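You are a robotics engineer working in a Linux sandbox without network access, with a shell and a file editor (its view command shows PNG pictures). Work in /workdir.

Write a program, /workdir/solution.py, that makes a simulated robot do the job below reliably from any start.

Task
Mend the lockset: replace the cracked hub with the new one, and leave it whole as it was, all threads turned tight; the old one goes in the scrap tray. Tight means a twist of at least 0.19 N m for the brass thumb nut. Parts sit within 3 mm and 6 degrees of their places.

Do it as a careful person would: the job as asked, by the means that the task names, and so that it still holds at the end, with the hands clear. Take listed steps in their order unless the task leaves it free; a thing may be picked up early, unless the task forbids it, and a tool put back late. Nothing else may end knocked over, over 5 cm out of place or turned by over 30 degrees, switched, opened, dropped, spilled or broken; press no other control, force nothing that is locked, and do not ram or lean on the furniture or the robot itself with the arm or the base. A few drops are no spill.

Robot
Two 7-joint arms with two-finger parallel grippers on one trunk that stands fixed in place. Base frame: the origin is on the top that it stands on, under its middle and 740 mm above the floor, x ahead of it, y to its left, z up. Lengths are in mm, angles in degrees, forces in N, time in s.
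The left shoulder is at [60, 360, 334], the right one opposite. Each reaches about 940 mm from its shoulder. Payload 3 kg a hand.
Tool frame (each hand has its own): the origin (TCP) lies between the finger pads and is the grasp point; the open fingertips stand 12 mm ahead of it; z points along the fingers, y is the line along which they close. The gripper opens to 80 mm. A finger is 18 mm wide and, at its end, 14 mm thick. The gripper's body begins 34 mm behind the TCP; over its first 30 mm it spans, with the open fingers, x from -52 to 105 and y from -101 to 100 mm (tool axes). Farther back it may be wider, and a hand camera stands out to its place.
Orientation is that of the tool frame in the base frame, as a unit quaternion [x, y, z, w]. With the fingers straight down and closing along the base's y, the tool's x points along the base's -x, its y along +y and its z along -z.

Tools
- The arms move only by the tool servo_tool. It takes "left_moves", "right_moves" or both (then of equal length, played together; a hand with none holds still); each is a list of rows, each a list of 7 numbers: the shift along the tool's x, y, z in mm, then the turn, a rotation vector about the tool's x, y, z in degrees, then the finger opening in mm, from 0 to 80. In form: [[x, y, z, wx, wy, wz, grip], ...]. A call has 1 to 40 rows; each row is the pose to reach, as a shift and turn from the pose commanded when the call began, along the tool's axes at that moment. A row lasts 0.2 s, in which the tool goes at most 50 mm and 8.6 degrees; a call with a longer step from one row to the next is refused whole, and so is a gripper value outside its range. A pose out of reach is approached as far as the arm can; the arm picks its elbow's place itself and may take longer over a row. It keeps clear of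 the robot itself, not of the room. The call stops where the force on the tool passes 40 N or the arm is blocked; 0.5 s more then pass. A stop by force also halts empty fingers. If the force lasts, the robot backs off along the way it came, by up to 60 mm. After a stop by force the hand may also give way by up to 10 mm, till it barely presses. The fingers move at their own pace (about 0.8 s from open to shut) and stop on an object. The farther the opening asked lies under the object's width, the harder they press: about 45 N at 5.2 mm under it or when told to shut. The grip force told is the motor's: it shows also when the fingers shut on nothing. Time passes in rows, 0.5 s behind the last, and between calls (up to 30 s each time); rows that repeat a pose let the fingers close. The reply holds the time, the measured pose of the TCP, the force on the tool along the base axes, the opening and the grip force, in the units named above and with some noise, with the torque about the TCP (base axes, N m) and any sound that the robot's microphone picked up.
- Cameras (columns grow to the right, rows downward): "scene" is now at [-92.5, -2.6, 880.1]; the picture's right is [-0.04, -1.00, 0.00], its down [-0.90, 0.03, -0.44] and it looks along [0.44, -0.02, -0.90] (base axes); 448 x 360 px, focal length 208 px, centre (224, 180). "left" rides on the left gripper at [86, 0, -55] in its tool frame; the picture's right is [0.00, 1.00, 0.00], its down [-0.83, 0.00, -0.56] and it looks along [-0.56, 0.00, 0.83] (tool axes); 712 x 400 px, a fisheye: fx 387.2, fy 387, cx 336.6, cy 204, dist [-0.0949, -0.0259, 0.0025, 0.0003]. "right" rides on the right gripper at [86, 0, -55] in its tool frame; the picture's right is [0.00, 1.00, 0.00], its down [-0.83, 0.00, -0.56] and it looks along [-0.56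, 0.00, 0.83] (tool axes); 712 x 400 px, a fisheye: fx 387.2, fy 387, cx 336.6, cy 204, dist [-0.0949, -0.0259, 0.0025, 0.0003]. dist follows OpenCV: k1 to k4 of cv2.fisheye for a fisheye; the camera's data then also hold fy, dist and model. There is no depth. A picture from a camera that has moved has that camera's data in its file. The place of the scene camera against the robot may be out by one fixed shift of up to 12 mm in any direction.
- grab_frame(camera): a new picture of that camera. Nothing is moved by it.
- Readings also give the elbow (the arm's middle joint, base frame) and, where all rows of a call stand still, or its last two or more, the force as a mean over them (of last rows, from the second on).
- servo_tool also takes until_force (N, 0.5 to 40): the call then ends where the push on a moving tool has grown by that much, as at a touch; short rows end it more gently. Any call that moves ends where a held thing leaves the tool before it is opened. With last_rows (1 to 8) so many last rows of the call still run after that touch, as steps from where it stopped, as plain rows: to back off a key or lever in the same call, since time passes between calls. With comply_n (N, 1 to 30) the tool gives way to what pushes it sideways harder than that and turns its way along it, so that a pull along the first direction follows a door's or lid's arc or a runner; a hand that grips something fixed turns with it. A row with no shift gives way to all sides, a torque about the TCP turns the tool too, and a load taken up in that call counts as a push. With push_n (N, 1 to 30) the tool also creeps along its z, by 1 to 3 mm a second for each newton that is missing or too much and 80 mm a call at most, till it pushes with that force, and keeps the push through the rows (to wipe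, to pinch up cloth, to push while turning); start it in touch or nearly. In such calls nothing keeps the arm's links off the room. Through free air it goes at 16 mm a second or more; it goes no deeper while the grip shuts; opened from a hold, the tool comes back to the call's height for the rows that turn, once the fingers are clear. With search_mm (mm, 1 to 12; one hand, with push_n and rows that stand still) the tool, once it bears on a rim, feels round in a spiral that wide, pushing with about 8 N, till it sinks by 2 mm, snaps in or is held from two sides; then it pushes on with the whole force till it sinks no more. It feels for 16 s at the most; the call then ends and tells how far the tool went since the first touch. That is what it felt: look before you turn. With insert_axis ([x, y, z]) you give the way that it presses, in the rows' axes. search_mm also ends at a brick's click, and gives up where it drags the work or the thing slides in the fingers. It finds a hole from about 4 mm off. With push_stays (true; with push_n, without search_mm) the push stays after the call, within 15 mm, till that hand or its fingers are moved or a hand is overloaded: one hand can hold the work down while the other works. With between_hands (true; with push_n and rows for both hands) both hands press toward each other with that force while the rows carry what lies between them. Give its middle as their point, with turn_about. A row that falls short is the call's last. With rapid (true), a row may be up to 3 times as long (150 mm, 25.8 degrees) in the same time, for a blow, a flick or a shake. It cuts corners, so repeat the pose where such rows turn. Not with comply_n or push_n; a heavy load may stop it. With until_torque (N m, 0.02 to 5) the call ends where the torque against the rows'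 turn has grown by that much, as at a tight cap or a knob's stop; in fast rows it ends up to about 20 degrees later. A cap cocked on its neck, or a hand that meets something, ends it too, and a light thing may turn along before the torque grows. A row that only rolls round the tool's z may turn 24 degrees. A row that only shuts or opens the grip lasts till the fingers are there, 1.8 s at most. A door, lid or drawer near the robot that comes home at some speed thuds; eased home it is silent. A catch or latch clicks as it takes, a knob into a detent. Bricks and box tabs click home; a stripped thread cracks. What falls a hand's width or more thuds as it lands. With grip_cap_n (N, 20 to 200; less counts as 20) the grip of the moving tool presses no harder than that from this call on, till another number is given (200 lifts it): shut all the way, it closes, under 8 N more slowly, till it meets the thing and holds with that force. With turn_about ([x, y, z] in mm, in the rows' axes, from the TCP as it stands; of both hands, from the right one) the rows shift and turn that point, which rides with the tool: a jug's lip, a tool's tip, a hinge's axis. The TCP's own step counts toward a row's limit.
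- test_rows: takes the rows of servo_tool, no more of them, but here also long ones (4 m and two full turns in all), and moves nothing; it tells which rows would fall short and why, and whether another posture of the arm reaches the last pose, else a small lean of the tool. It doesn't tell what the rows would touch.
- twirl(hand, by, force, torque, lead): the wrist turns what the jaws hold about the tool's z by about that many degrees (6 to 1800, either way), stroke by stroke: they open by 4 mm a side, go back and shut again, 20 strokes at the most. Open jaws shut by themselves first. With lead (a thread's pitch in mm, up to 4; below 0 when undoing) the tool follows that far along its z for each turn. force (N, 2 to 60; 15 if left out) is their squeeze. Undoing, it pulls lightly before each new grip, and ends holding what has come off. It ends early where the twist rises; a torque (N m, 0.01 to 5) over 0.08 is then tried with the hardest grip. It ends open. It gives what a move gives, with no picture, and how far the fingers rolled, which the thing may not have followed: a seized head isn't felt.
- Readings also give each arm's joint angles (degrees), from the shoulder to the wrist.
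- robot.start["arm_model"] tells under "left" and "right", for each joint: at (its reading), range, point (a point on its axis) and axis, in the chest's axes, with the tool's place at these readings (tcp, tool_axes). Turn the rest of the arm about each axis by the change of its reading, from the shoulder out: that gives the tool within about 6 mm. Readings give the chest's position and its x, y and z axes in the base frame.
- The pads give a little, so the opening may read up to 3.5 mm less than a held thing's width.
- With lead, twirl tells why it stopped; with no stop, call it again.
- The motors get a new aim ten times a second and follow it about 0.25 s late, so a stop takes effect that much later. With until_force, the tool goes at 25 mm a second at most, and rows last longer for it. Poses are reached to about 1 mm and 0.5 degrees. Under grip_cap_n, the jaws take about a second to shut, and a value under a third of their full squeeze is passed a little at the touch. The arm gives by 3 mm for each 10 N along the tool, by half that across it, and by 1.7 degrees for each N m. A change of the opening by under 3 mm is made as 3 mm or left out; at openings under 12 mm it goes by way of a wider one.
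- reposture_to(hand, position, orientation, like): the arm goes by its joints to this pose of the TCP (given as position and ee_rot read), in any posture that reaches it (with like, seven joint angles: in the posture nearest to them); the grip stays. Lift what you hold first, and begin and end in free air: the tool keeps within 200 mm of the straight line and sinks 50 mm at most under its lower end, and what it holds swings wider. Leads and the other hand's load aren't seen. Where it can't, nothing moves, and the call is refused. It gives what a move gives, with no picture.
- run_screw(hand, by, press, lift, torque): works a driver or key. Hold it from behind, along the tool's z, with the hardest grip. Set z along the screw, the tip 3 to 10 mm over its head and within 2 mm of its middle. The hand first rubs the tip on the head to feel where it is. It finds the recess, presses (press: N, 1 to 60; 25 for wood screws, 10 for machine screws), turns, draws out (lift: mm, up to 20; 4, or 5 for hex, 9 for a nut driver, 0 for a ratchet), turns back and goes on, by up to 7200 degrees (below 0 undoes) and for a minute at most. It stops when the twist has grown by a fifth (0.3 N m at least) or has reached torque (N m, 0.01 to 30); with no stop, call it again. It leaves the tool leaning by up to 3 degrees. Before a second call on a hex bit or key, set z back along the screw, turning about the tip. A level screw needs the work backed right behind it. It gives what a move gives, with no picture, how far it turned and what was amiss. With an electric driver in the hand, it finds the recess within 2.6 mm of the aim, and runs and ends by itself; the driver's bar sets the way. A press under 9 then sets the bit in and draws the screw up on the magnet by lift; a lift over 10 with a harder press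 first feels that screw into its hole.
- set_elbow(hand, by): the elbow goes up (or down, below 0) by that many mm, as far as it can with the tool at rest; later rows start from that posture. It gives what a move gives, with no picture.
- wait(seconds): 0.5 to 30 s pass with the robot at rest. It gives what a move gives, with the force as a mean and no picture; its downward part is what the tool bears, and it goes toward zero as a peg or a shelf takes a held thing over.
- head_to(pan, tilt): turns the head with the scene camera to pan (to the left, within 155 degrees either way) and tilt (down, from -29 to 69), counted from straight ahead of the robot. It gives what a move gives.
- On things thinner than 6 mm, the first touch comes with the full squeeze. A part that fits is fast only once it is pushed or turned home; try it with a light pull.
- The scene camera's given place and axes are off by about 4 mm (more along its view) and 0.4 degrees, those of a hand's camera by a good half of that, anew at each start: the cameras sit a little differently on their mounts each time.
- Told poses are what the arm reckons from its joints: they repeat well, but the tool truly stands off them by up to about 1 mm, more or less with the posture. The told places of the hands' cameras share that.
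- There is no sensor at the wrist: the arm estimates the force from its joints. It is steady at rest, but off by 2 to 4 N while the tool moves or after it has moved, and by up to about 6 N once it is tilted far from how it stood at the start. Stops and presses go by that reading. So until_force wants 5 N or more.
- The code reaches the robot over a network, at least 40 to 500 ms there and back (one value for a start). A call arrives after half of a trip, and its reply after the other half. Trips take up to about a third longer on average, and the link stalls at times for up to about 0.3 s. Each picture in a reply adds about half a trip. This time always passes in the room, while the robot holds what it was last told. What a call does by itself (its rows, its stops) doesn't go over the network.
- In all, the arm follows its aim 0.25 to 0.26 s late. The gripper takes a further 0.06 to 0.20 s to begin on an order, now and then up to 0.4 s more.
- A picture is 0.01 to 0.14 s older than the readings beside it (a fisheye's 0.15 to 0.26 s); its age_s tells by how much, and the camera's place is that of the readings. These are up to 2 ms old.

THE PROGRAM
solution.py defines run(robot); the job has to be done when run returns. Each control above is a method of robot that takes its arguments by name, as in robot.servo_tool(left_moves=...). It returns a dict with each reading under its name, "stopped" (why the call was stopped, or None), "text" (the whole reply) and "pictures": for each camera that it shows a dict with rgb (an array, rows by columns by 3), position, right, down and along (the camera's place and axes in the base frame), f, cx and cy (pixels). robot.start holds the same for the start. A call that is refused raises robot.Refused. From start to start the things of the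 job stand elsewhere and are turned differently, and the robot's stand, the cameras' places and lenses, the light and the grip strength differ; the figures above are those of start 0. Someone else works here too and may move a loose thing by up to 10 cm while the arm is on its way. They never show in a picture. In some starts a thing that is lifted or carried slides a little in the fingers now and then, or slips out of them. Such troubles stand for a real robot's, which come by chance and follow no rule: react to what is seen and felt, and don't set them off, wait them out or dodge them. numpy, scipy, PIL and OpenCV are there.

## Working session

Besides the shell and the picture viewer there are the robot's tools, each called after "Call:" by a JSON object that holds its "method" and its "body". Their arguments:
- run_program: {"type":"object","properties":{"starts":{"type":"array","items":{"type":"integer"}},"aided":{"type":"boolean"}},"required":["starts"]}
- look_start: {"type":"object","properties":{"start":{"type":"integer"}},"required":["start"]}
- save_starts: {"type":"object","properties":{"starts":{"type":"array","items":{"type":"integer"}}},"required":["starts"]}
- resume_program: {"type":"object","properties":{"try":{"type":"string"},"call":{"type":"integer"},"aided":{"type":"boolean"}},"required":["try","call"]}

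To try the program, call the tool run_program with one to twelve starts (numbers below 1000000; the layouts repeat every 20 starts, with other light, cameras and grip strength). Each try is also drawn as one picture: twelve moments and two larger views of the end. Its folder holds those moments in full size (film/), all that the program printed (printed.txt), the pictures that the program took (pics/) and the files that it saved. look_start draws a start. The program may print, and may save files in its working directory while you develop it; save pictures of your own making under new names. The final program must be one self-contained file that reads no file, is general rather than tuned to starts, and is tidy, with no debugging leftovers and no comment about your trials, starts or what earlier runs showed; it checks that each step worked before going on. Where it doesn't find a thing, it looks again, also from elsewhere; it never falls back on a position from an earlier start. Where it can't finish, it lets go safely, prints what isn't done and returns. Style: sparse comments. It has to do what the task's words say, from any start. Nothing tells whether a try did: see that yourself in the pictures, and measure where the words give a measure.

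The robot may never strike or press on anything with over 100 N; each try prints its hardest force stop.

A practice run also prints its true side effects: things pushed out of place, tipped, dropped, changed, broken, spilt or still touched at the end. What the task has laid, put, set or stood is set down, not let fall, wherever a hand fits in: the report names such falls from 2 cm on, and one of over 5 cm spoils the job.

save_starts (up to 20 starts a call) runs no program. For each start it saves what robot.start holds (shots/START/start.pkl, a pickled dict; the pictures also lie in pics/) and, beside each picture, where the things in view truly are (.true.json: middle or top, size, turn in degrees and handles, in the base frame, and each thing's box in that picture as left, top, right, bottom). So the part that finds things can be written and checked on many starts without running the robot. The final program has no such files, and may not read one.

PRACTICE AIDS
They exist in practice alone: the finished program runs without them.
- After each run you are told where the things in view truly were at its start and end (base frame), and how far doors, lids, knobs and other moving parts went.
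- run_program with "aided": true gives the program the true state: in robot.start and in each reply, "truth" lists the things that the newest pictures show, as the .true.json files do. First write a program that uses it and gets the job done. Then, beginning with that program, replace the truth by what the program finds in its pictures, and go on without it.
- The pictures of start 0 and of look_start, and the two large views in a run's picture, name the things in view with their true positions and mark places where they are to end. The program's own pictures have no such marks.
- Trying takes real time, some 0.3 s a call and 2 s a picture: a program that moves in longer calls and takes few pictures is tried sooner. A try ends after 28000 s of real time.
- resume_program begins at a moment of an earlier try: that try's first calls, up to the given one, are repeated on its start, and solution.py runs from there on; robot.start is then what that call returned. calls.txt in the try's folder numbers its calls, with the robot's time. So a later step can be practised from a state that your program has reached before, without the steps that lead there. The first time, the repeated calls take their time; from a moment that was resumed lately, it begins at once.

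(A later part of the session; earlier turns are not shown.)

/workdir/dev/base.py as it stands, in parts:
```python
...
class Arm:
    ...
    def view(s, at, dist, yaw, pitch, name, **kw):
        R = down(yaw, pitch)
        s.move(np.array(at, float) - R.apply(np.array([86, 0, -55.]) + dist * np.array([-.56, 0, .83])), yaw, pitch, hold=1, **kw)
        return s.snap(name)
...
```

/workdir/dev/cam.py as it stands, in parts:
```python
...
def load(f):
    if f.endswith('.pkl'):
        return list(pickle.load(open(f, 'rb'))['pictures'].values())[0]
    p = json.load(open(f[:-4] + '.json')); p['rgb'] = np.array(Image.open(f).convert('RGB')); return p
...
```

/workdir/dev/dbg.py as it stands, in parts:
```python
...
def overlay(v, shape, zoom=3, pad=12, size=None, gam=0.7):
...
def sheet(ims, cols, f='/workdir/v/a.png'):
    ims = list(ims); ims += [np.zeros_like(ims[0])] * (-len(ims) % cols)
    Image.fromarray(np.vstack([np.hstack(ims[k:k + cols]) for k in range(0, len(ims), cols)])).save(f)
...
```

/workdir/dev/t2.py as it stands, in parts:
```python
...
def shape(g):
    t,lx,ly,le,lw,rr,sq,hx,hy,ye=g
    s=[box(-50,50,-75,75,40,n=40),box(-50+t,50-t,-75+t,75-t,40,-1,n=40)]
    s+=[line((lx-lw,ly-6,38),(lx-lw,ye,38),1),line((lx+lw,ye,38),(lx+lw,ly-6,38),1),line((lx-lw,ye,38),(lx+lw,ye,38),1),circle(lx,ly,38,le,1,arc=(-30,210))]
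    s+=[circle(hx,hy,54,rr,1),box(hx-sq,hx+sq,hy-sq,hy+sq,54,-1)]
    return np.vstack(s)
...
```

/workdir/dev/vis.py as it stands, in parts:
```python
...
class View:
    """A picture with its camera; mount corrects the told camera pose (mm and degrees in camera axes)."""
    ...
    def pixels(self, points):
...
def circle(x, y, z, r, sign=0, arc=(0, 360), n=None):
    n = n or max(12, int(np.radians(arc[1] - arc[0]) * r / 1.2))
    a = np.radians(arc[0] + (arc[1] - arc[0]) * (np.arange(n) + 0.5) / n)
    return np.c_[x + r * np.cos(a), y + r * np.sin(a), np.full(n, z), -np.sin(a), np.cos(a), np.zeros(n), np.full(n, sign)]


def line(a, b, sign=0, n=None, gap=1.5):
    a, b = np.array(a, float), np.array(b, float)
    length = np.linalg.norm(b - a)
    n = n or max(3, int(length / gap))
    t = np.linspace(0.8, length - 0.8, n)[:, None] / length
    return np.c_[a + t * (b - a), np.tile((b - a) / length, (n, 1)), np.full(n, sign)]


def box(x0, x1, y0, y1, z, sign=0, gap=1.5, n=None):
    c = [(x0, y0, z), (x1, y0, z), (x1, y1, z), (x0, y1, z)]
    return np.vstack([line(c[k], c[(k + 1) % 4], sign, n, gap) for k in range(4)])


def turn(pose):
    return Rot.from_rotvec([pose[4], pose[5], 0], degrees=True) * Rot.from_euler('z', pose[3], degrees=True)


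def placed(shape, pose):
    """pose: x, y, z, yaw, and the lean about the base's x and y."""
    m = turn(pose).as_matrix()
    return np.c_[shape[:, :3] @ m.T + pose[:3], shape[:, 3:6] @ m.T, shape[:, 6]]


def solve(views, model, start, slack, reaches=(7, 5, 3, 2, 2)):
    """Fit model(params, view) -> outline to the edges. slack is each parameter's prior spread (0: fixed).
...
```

View /workdir/v/a.png

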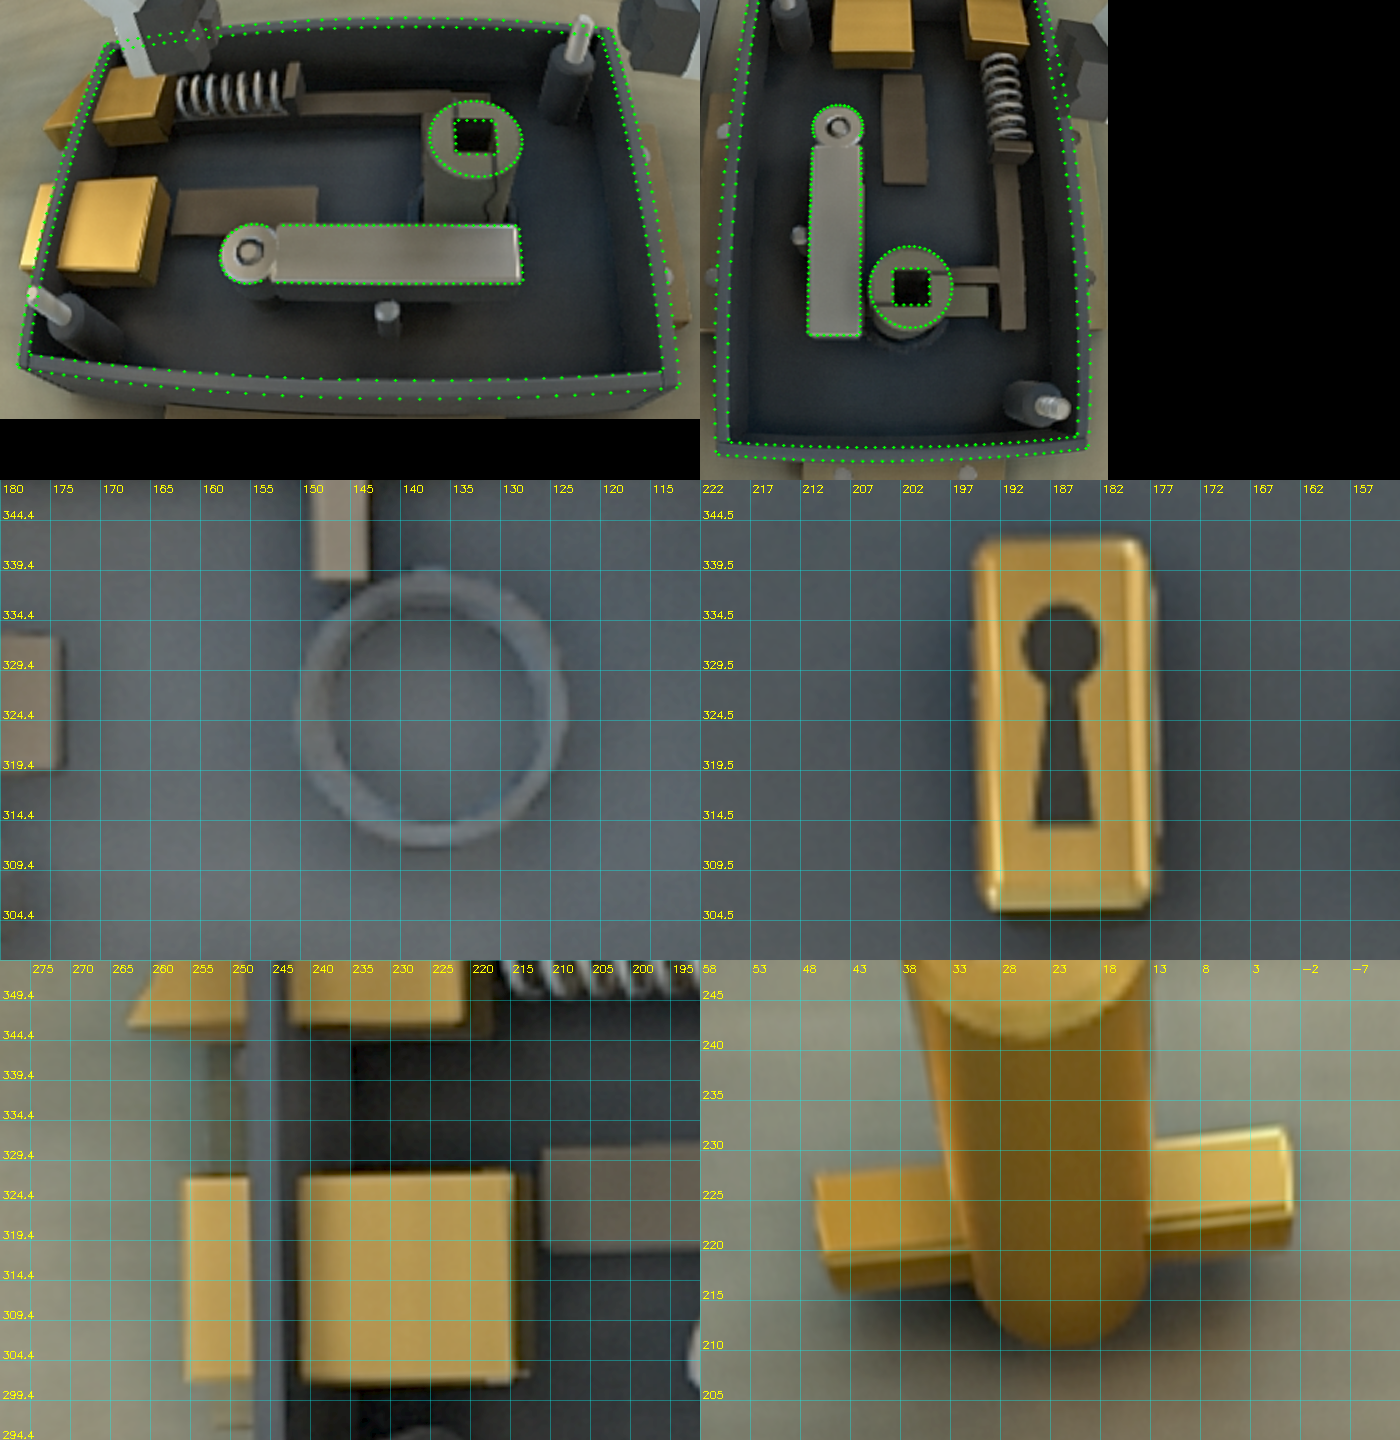

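```bash
cd /workdir/dev; cat > t3.py <<'E'
from dbg import *
m=np.load('mr0.npy')
def crop(f,P,r,m=m):
    v=View(load('/workdir/runs/'+f+'.pkl'),m); u=v.pixels(P); 
    a=cv2.getRectSubPix(np.ascontiguousarray(v.pic['rgb']),(2*r,2*r),tuple(map(float,u)))
    return (255*(cv2.resize(a,(330,330),interpolation=cv2.INTER_CUBIC)[::-1,::-1]/255.)**.7).astype(np.uint8)
ml=np.array([.96,-.36,-.74,.55,-.14,.05])
sheet([crop('007_start0/m5',[360.5,109,46],45),crop('007_start0/j0',[305,185.5,32],30),crop('007_start0/j1',[305,185.5,32],25),crop('006_start0/n1u',[288.5,231,49],28),
crop('007_start0/l2',[305,185.5,62],35),crop('006_start0/n1u',[288.5,231,90],60),crop('005_start0/a2',[325,138,95],110),crop('006_start0/c0',[324.5,138,50],35),
crop('003_start0/k2',[325,138,110],60,ml),crop('003_start0/k4',[425,470,60],70,ml),crop('003_start0/k7',[424,470,70],90,ml),crop('003_start0/r0',[324,138,54],75,ml)],4)
E
python3 t3.py
```

```text
(no output)
```

View /workdir/v/a.png

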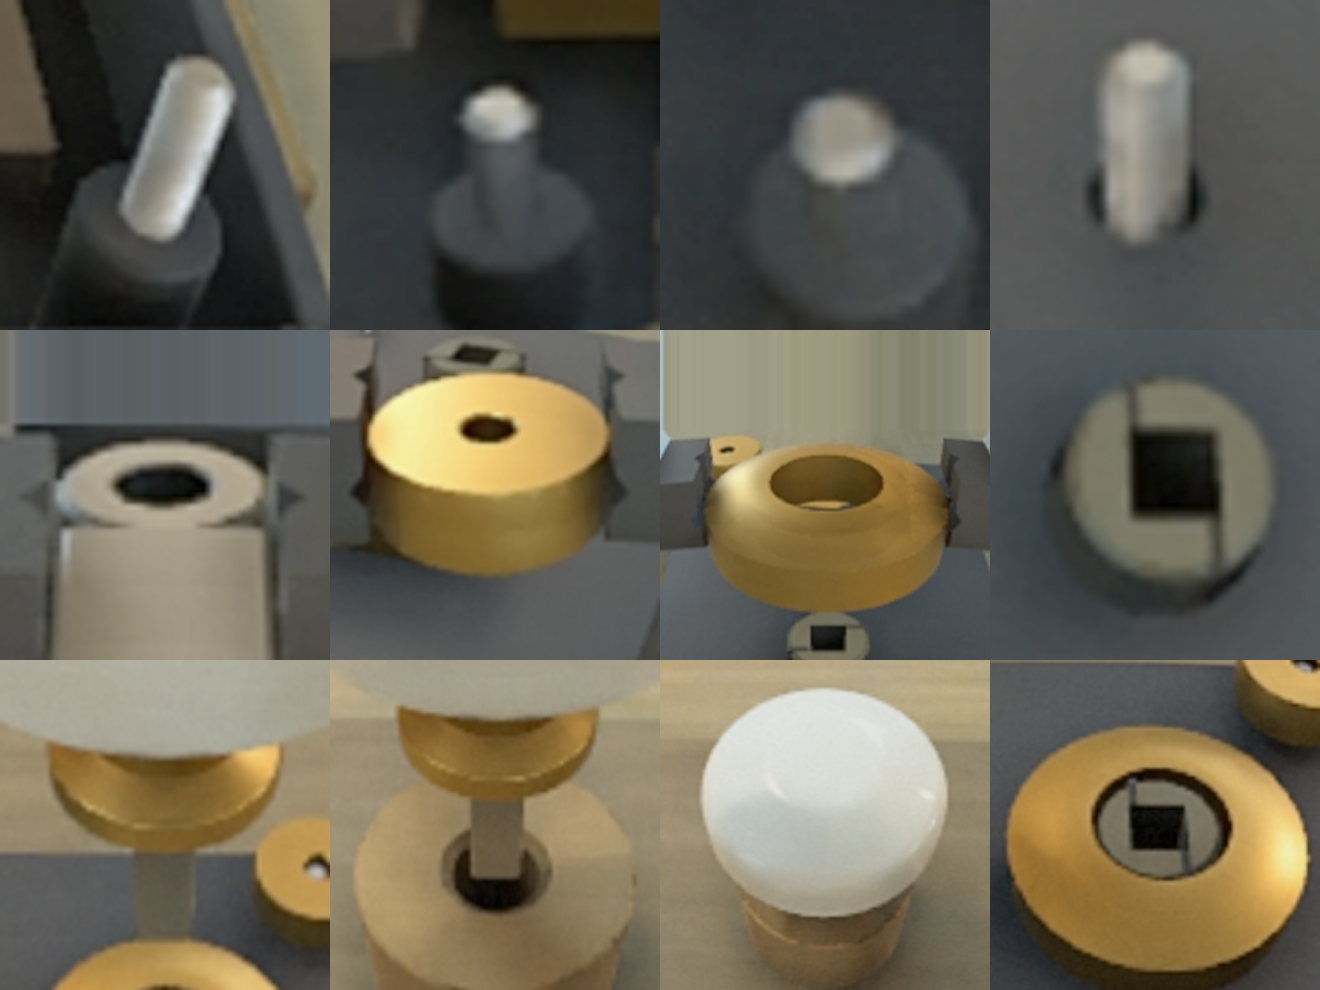

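```bash
cd /workdir/dev; cat >> vis.py <<'E'


def local_eye(view, pose):
    return turn(pose).inv().apply(view.eye - pose[:3])


def near_arc(x, y, z, r, eye, half=80, sign=0, n=24):
    a = np.degrees(np.arctan2(eye[1] - y, eye[0] - x))
    return circle(x, y, z, r, sign, (a - half, a + half), n)


def flanks(x, y, r, z0, z1, eye, sign=0, n=6):
    """The two straight silhouette lines of an upright cylinder."""
    a = np.arctan2(eye[1] - y, eye[0] - x)
    b = np.arccos(min(r / np.hypot(eye[0] - x, eye[1] - y), 1.0))
    (x0, y0), (x1, y1) = [(x + r * np.cos(t), y + r * np.sin(t)) for t in (a + b, a - b)]
    return np.vstack([line((x0, y0, z0), (x0, y0, z1), sign, n), line((x1, y1, z1), (x1, y1, z0), sign, n)])


def contour(x, y, profile, eye, sign=0, arc=(0, 360), n=40):
    """Silhouette of a convex turned body given by (radius, z) pairs; the arc counts from its far side."""
    r, z = np.array(profile, float).T
    eye = eye - [x, y, 0]
    sight = np.array([0, 0, z.mean()]) - eye
    dist = np.linalg.norm(sight)
    sight /= dist
    side = np.cross([0, 0, 1], sight)
    side /= np.linalg.norm(side)
    a = np.radians(arc[0] + (arc[1] - arc[0]) * (np.arange(n) + 0.5) / n)[:, None]
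    normal = np.cos(a) * np.cross(sight, side) + np.sin(a) * side
    for _ in range(4):
        flat = np.hypot(normal[:, 0], normal[:, 1])[:, None]
        k = np.argmax(flat * r + normal[:, 2:] * z, axis=1)
        points = np.c_[normal[:, :2] / flat * r[k, None], z[k]]
        normal = normal - sight * (normal * (points - eye)).sum(1)[:, None] / dist
    tangent = np.cross(normal, points - eye)
    return np.c_[points + [x, y, 0], tangent / np.linalg.norm(tangent, axis=1, keepdims=True), np.full(n, sign)]
E
cat > t4.py <<'E'
from dbg import *
R='/workdir/runs/'
ml=np.array([.96,-.36,-.74,.55,-.14,.05]); 
def geo(names,mount,pose,shape,g0,label,ps=(2,2,0,1,0,0),gs=None,reach=(5,4,3,2,2,2)):
    V=[View(load(R+n+'.pkl'),mount) for n in names]
    model=lambda p,v: placed(shape(p[6:],local_eye(v,p[:6])),p[:6])
    x,q=solve(V,model,np.r_[pose,g0],np.r_[ps,np.ones(len(g0))*1.5 if gs is None else gs],reach); print(label,x[:6],x[6:],round(q,2),round(solve.rms,2))
    return [overlay(v,model(x,v),size=(400,330)) for v in V]
if __name__=='__main__':
    ims=[]
    t=np.radians(np.linspace(-90,90,19))
    ims+=geo(['002_start0/lock%d'%k for k in range(4)],ml,[323.7,138,0,0,0,0],lambda g,e:contour(0,0,np.c_[g[0]+g[1]*np.cos(t),g[2]+g[3]*np.sin(t)],e,1),[14,13,90.5,14.5],'knob')[:2]
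    ims+=geo(['002_start0/post','003_start0/k4','003_start0/k3'],ml,[424,470,0,0,0,0],lambda g,e:np.vstack([circle(0,0,48,g[0],n=60),circle(0,0,48,g[1],n=24),circle(0,0,g[3],g[2],-1,n=24),flanks(0,0,g[0],14,47,e),near_arc(0,0,12,g[0],e)]),[23,9,7,46],'stand')[:2]
    def spin(g,e):
        w,zt,rc,zc=g
        return np.vstack([line((-w,w,zt+18),(-w,w,zt)),line((-w,w,zt),(-w,-w,zt)),line((-w,-w,zt),(-w,-w,zt+18)),near_arc(0,0,zc,rc,e),contour(0,0,np.c_[14+13*np.cos(t),90.5+14.5*np.sin(t)],e,1,(110,250))])
    ims+=geo(['003_start0/k4'],ml,[424.4,469.9,29.3,0,0,0],spin,[4,24,14,55.5],'spindle',ps=(.3,1,0,0,0,0),gs=[1,1,1,.1])
    ims+=geo(['003_start0/k2'],ml,[324,138,68.4,0,0,0],spin,[4,24,14,55.5],'spindle',ps=(.3,1,0,0,0,0),gs=[1,1,1,.1])
    mr=np.load('mr0.npy')
    def rose(g,e): return np.vstack([circle(0,0,g[0],g[1],n=40),contour(0,0,[(23,0),(23,g[2]),(g[4],g[3]),(12,g[0])],e,n=60)])
    ims+=geo(['005_start0/a0','004_start0/a0'],mr,[325,138,43,0,0,0],rose,[12.5,10.5,7,10,18],'rose')
    ims+=geo(['005_start0/a2'],mr,[325,138,86,0,0,0],rose,[12.5,10.5,7,10,18],'rose')
    def hub(g,e):
        r,sq,za,w,l,ch=g
        return np.vstack([contour(0,0,[(r,0.5),(r,38-ch),(r-ch,38)],e,arc=(-80,80),n=20),box(-sq,sq,-sq,sq,38,-1,n=6),flanks(0,0,r,14,35,e),near_arc(0,0,0,r,e,70)]+[placed(np.vstack([line((11,-w,za),(l,-w,za),n=8),line((l,-w,za),(l,w,za),n=5),line((l,w,za),(11,w,za),n=8)]),np.array([0,0,0,a,0,0.])) for a in(0,180)])
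    ims+=geo(['007_start0/m0','007_start0/m1','007_start0/m2'],mr,[225,23,12,95,0,0],hub,[9.5,4.3,10,4,24,1],'hub')
    def cover(g,e):
        rs,rh,ky,kx,kr,k0,k1,w0,w1,zk=g
        return np.vstack([box(-50,50,-75,75,3,n=40),circle(36,-61,3,rs,n=16),circle(-36,61,3,rs,n=16),circle(0,-32,3,rh,n=40),circle(kx,ky,zk,kr,-1,arc=(-140,140),n=20),line((k0,ky+w0,zk),(k1,ky+w1,zk),-1,n=12),line((k1,ky+w1,zk),(k1,ky-w1,zk),-1,n=5),line((k1,ky-w1,zk),(k0,ky-w0,zk),-1,n=12)])
    g0=[3.5,11,17,7,4.2,3,-11,1.4,3.1,17]
    ims+=geo(['006_start0/c5','006_start0/i2','006_start0/i3'],mr,[204.5,201.5,12,0,0,0],cover,g0,'cover')[:2]
    ims+=geo(['006_start0/c0','006_start0/c1'],mr,[324.5,170,40,0,0,0],cover,g0,'cover')[:1]
    ims+=geo(['006_start0/c4'],mr,[324.5,170.5,83,0,0,0],cover,g0,'cover',ps=(2,2,1,1,1,1))
    sheet(ims,4)
E
python3 t4.py
```

```text
knob [323.75 137.78   0.    -0.     0.     0.  ] [14.18 13.32 90.37 14.27] 0.71 0.32
stand [424.74 469.81   0.    -0.     0.     0.  ] [23.83  9.41  7.2  45.98] 0.68 0.31Traceback (most recent call last):
  File "/workdir/dev/t4.py", line 17, in <module>
    ims+=geo(['003_start0/k4'],ml,[424.4,469.9,29.3,0,0,0],spin,[4,24,14,55.5],'spindle',ps=(.3,1,0,0,0,0),gs=[1,1,1,.1])
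         ~~~^^^^^^^^^^^^^^^^^^^^^^^^^^^^^^^^^^^^^^^^^^^^^^^^^^^^^^^^^^^^^^^^^^^^^^^^^^^^^^^^^^^^^^^^^^^^^^^^^^^^^^^^^^^^^
  File "/workdir/dev/t4.py", line 7, in geo
    x,q=solve(V,model,np.r_[pose,g0],np.r_[ps,np.ones(len(g0))*1.5 if gs is None else gs],reach); print(label,x[:6],x[6:],round(q,2),round(solve.rms,2))
        ~~~~~^^^^^^^^^^^^^^^^^^^^^^^^^^^^^^^^^^^^^^^^^^^^^^^^^^^^^^^^^^^^^^^^^^^^^^^^^^^^^^^^^^^
  File "/workdir/dev/vis.py", line 107, in solve
    jac = np.stack([(misfit(x + 0.01 * np.eye(len(x))[k]) - r) / 0.01 for k in free], 1)
                     ~~~~~~^^^^^^^^^^^^^^^^^^^^^^^^^^^^^^
  File "/workdir/dev/vis.py", line 103, in misfit
    return np.concatenate([((v.pixels(s[:, :3]) - uv) * n).sum(1)
                             ~~~~~~~~~~~~~~~~~~~^~~~
ValueError: operands could not be broadcast together with shapes (91,2) (93,2) 
```

View /workdir/v/a.png

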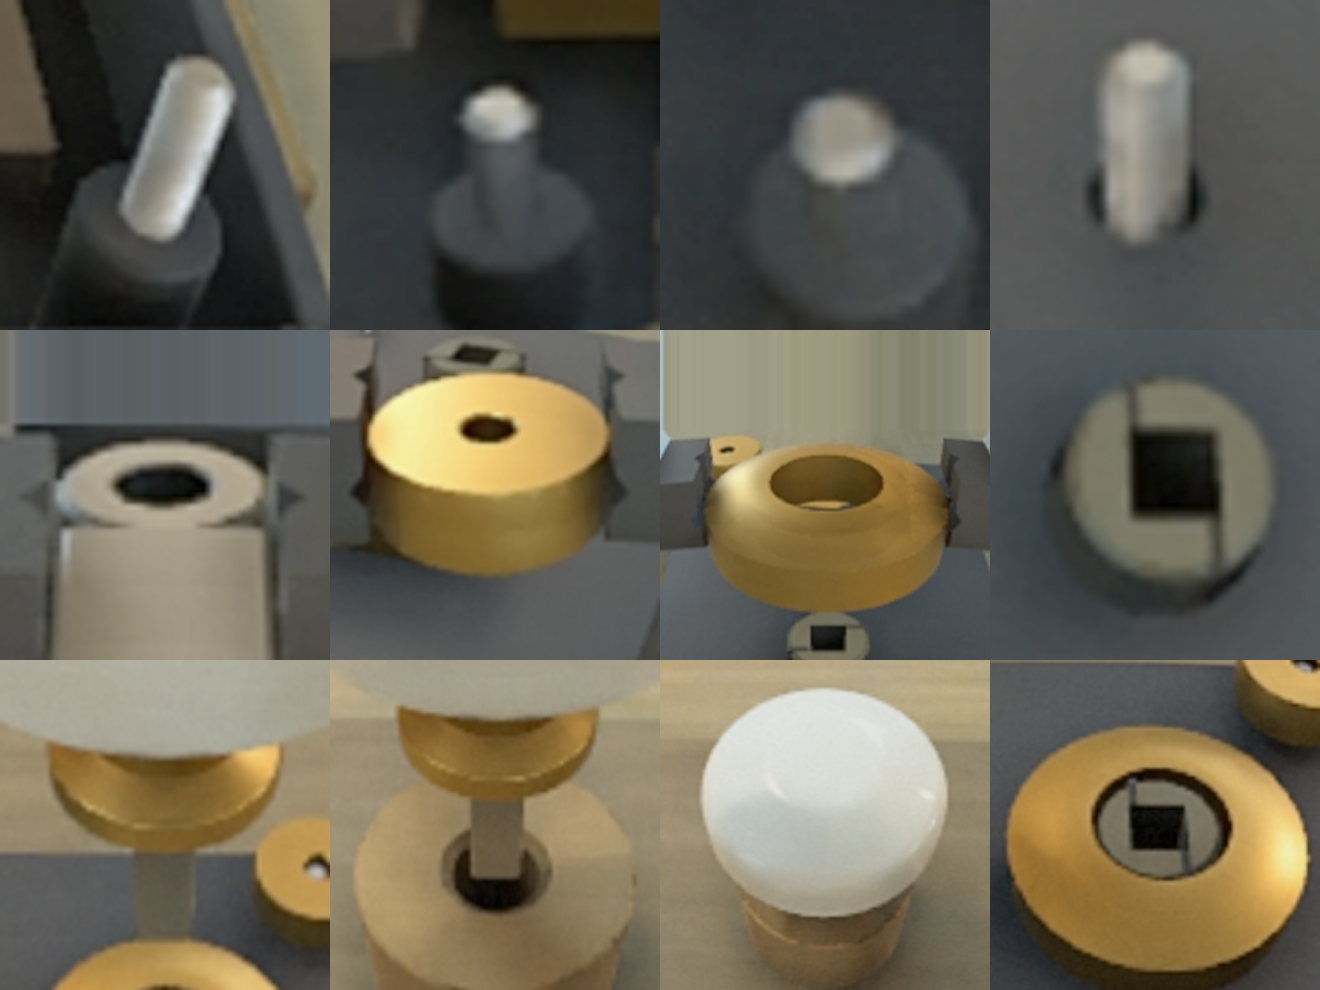

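```bash
cd /workdir/dev; sed -i 's/line((-w,w,zt+18),(-w,w,zt)),line((-w,w,zt),(-w,-w,zt)),line((-w,-w,zt),(-w,-w,zt+18))/line((-w,w,zt+18),(-w,w,zt),n=14),line((-w,w,zt),(-w,-w,zt),n=8),line((-w,-w,zt),(-w,-w,zt+18),n=14)/' t4.py; python3 t4.py
```

```text
knob [323.75 137.78   0.    -0.     0.     0.  ] [14.18 13.32 90.37 14.27] 0.71 0.32
stand [424.74 469.81   0.    -0.     0.     0.  ] [23.83  9.41  7.2  45.98] 0.68 0.31
spindle [423.94 469.89  29.3    0.     0.     0.  ] [ 3.97 23.01 13.71 55.49] 0.66 0.24
spindle [323.44 138.03  68.4    0.     0.     0.  ] [ 4.03 23.07 13.85 55.49] 0.59 0.29
rose [325.79 137.76  43.     0.     0.     0.  ] [12.81 10.44  9.72 10.   18.  ] 0.86 0.25
rose [325.31 137.23  86.     0.     0.     0.  ] [12.96 10.53  9.55 10.   18.  ] 0.95 0.19
hub [225.59  22.55  12.    95.44   0.     0.  ] [ 9.14  4.19  9.34  4.6  23.9   0.04] 0.66 0.29
cover [204.88 200.75  12.    -0.17   0.     0.  ] [  3.45   9.85  17.85   7.15   3.91   3.   -10.82   1.39   3.12  18.28] 0.42 0.34
cover [325.13 168.69  40.     0.84   0.     0.  ] [  2.78  10.97  17.03   6.78   3.96   3.   -11.25   1.39   3.1   18.07] 0.73 0.28
cover [323.67 171.33  83.63   0.35  -0.73  -0.7 ] [  2.97   9.49  16.18   7.33   3.9    3.01 -10.56   1.45   3.24  18.22] 0.77 0.21
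```

View /workdir/v/a.png

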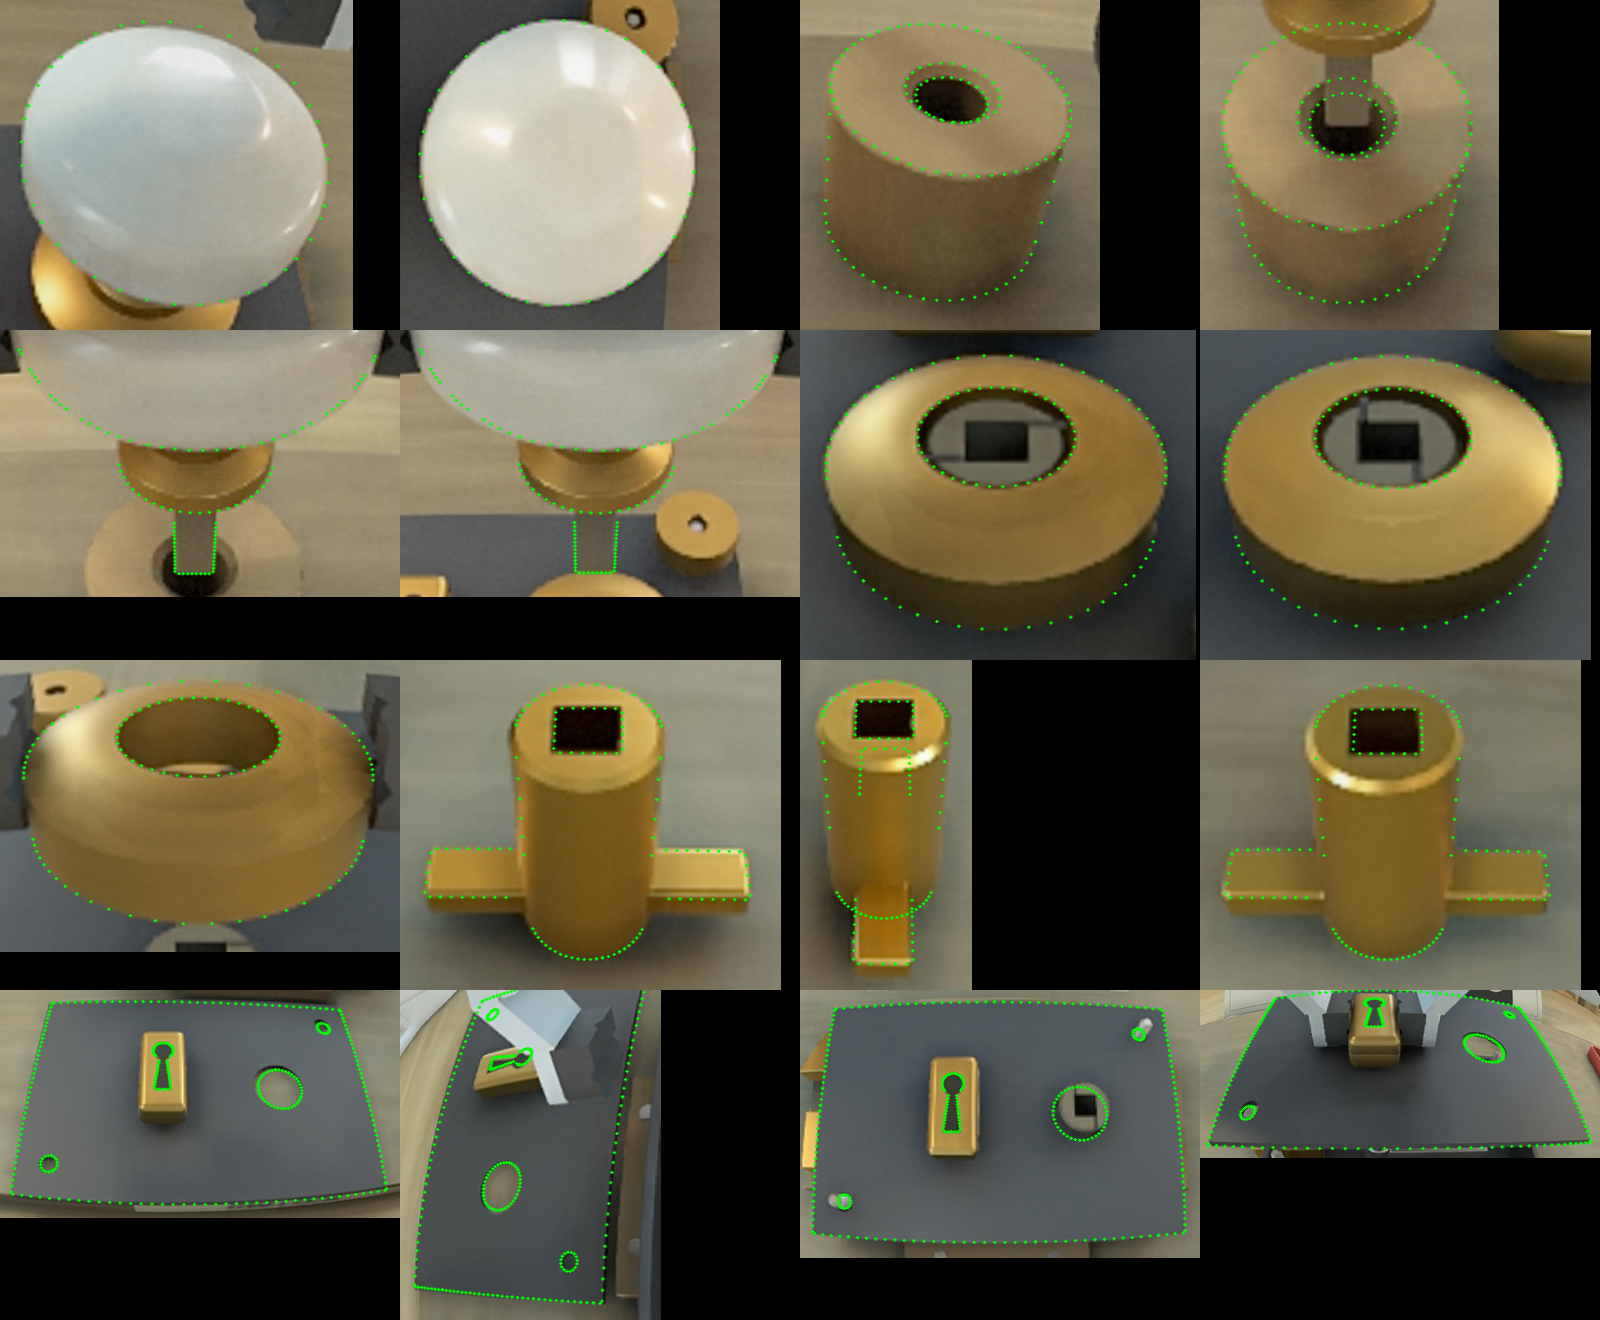

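```bash
cd /workdir && ls && cat dev/base.py
```

```text
dev
dump.py
pics
runs
shots
solution.py
start0
v
import numpy as np, cv2, pickle
from scipy.spatial.transform import Rotation as Rot

def down(yaw=0.0, pitch=0.0):
    return Rot.from_euler('z', yaw, degrees=True) * Rot.from_euler('y', -pitch, degrees=True) * Rot.from_quat([0, 1, 0, 0])

def wrap(a, period=360.0):
    return (a + period / 2) % period - period / 2

class Arm:
    def __init__(s, robot, side):
        s.robot, s.side = robot, side
        s.take(robot.start); s.sync(); s.grip = 0.0 if s.squeeze > 5 else s.width
    def take(s, r):
        s.r = r
        s.pos = np.array(r[s.side + '_position']); s.rot = Rot.from_quat(r[s.side + '_ee_rot'])
        s.force = np.array(r[s.side + '_force']); s.width = r[s.side + '_gripper_width']; s.squeeze = r[s.side + '_grip_force']
        return r
    def sync(s):
        s.p, s.R = s.pos.copy(), s.rot
        m = s.rot.as_matrix()
        yaw = np.degrees(np.arctan2(-m[0, 1], m[1, 1]))
        sg = 1 if s.side == 'right' else -1
        guess = np.degrees(np.arctan2(s.pos[1] + 360 * sg, s.pos[0] - 60)) - sg * s.r[s.side + '_joint angles'][6]
        s.yaw = guess + wrap(yaw - guess); s.pitch = np.degrees(np.arcsin(-m[2, 0] * -1))
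    def move(s, p=None, yaw=None, pitch=0.0, grip=None, step=40, hold=0, **kw):
        p = s.p if p is None else np.array(p, float); yaw = s.yaw if yaw is None else yaw
        g = s.grip if grip is None else grip
        n = int(max(1, np.ceil(np.linalg.norm(p - s.p) / step), np.ceil(np.hypot(yaw - s.yaw, pitch - s.pitch) / 7.5)))
        rows = []
        for t in np.arange(1, n + 1) / n:
            R = down(s.yaw + t * (yaw - s.yaw), s.pitch + t * (pitch - s.pitch))
            rows.append([*s.R.inv().apply(t * (p - s.p)), *(s.R.inv() * R).as_rotvec(degrees=True), g])
        rows += [rows[-1]] * hold
        r = s.take(s.robot.servo_tool(**{s.side + '_moves': [[float(v) for v in x] for x in rows]}, **kw))
        s.grip = g
        print('MV', s.side[0], np.round(p, 1), round(yaw, 1), g, kw or '', '->', s.pos, s.force, s.width, s.squeeze, (r['stopped'] or '')[:70], 't', r['time_s'])
        if r['stopped'] or 'push_n' in kw:
            s.sync(); s.yaw = yaw if abs(s.yaw - yaw) < 1 else s.yaw
        else:
            s.p, s.R, s.yaw, s.pitch = p, R, yaw, pitch
            if np.linalg.norm(s.pos - p) > 5: raise RuntimeError('fell short ' + r['text'])
        return r
    def view(s, at, dist, yaw, pitch, name, **kw):
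        R = down(yaw, pitch)
        s.move(np.array(at, float) - R.apply(np.array([86, 0, -55.]) + dist * np.array([-.56, 0, .83])), yaw, pitch, hold=1, **kw)
        return s.snap(name)
    def snap(s, name):
        r = s.robot.grab_frame(camera=s.side)
        pickle.dump(dict(r, pos=s.pos, quat=s.rot.as_quat(), width=s.width), open(name + '.pkl', 'wb'))
        return r
    def say(s, r):
        s.take(r); s.sync()
        print('TW', s.pos, round(s.yaw, 1), s.force, s.r[s.side + '_wrist_torque'], s.width, s.squeeze, {k: v for k, v in r.items() if not k.startswith(('left', 'right', 'chest', 'head', 'text', 'truth', 'pictures'))})
def show(r, *names):
    for t in r.get('truth', []):
        if any(n in t['name'] for n in names) and 'centre' in t: print('   TRUTH', *t.values())
def tq(A):
    return A.r[A.side + '_wrist_torque'][2]
def roll(A, by, grip, dz=0.0, step=23.5, pre=None, hold=0, **kw):
    n = int(np.ceil(abs(by) / step))
    rows = [[0, 0, -dz * k / n, 0, 0, -by * k / n, grip] for k in range(1, n + 1)]
    if pre is not None: rows = [[0, 0, 0, 0, 0, 0, grip]] + rows
    rows += [rows[-1]] * hold
    r = A.take(A.robot.servo_tool(**{A.side + '_moves': rows}, **kw))
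    A.grip = grip
    if r['stopped'] or 'push_n' in kw: A.sync()
    else:
        A.yaw += by; A.R = A.R * Rot.from_euler('z', -by, degrees=True); A.p = A.p + [0, 0, dz]
    m = A.rot.as_matrix()
    print('RL', by, grip, kw or '', '->', A.pos, round(A.yaw, 1), round(wrap(np.degrees(np.arctan2(-m[0, 1], m[1, 1])) - A.yaw), 1), A.force, tq(A), A.width, A.squeeze, (r['stopped'] or '')[:90], r['time_s'], r.get('sound', ''))
    return r
```

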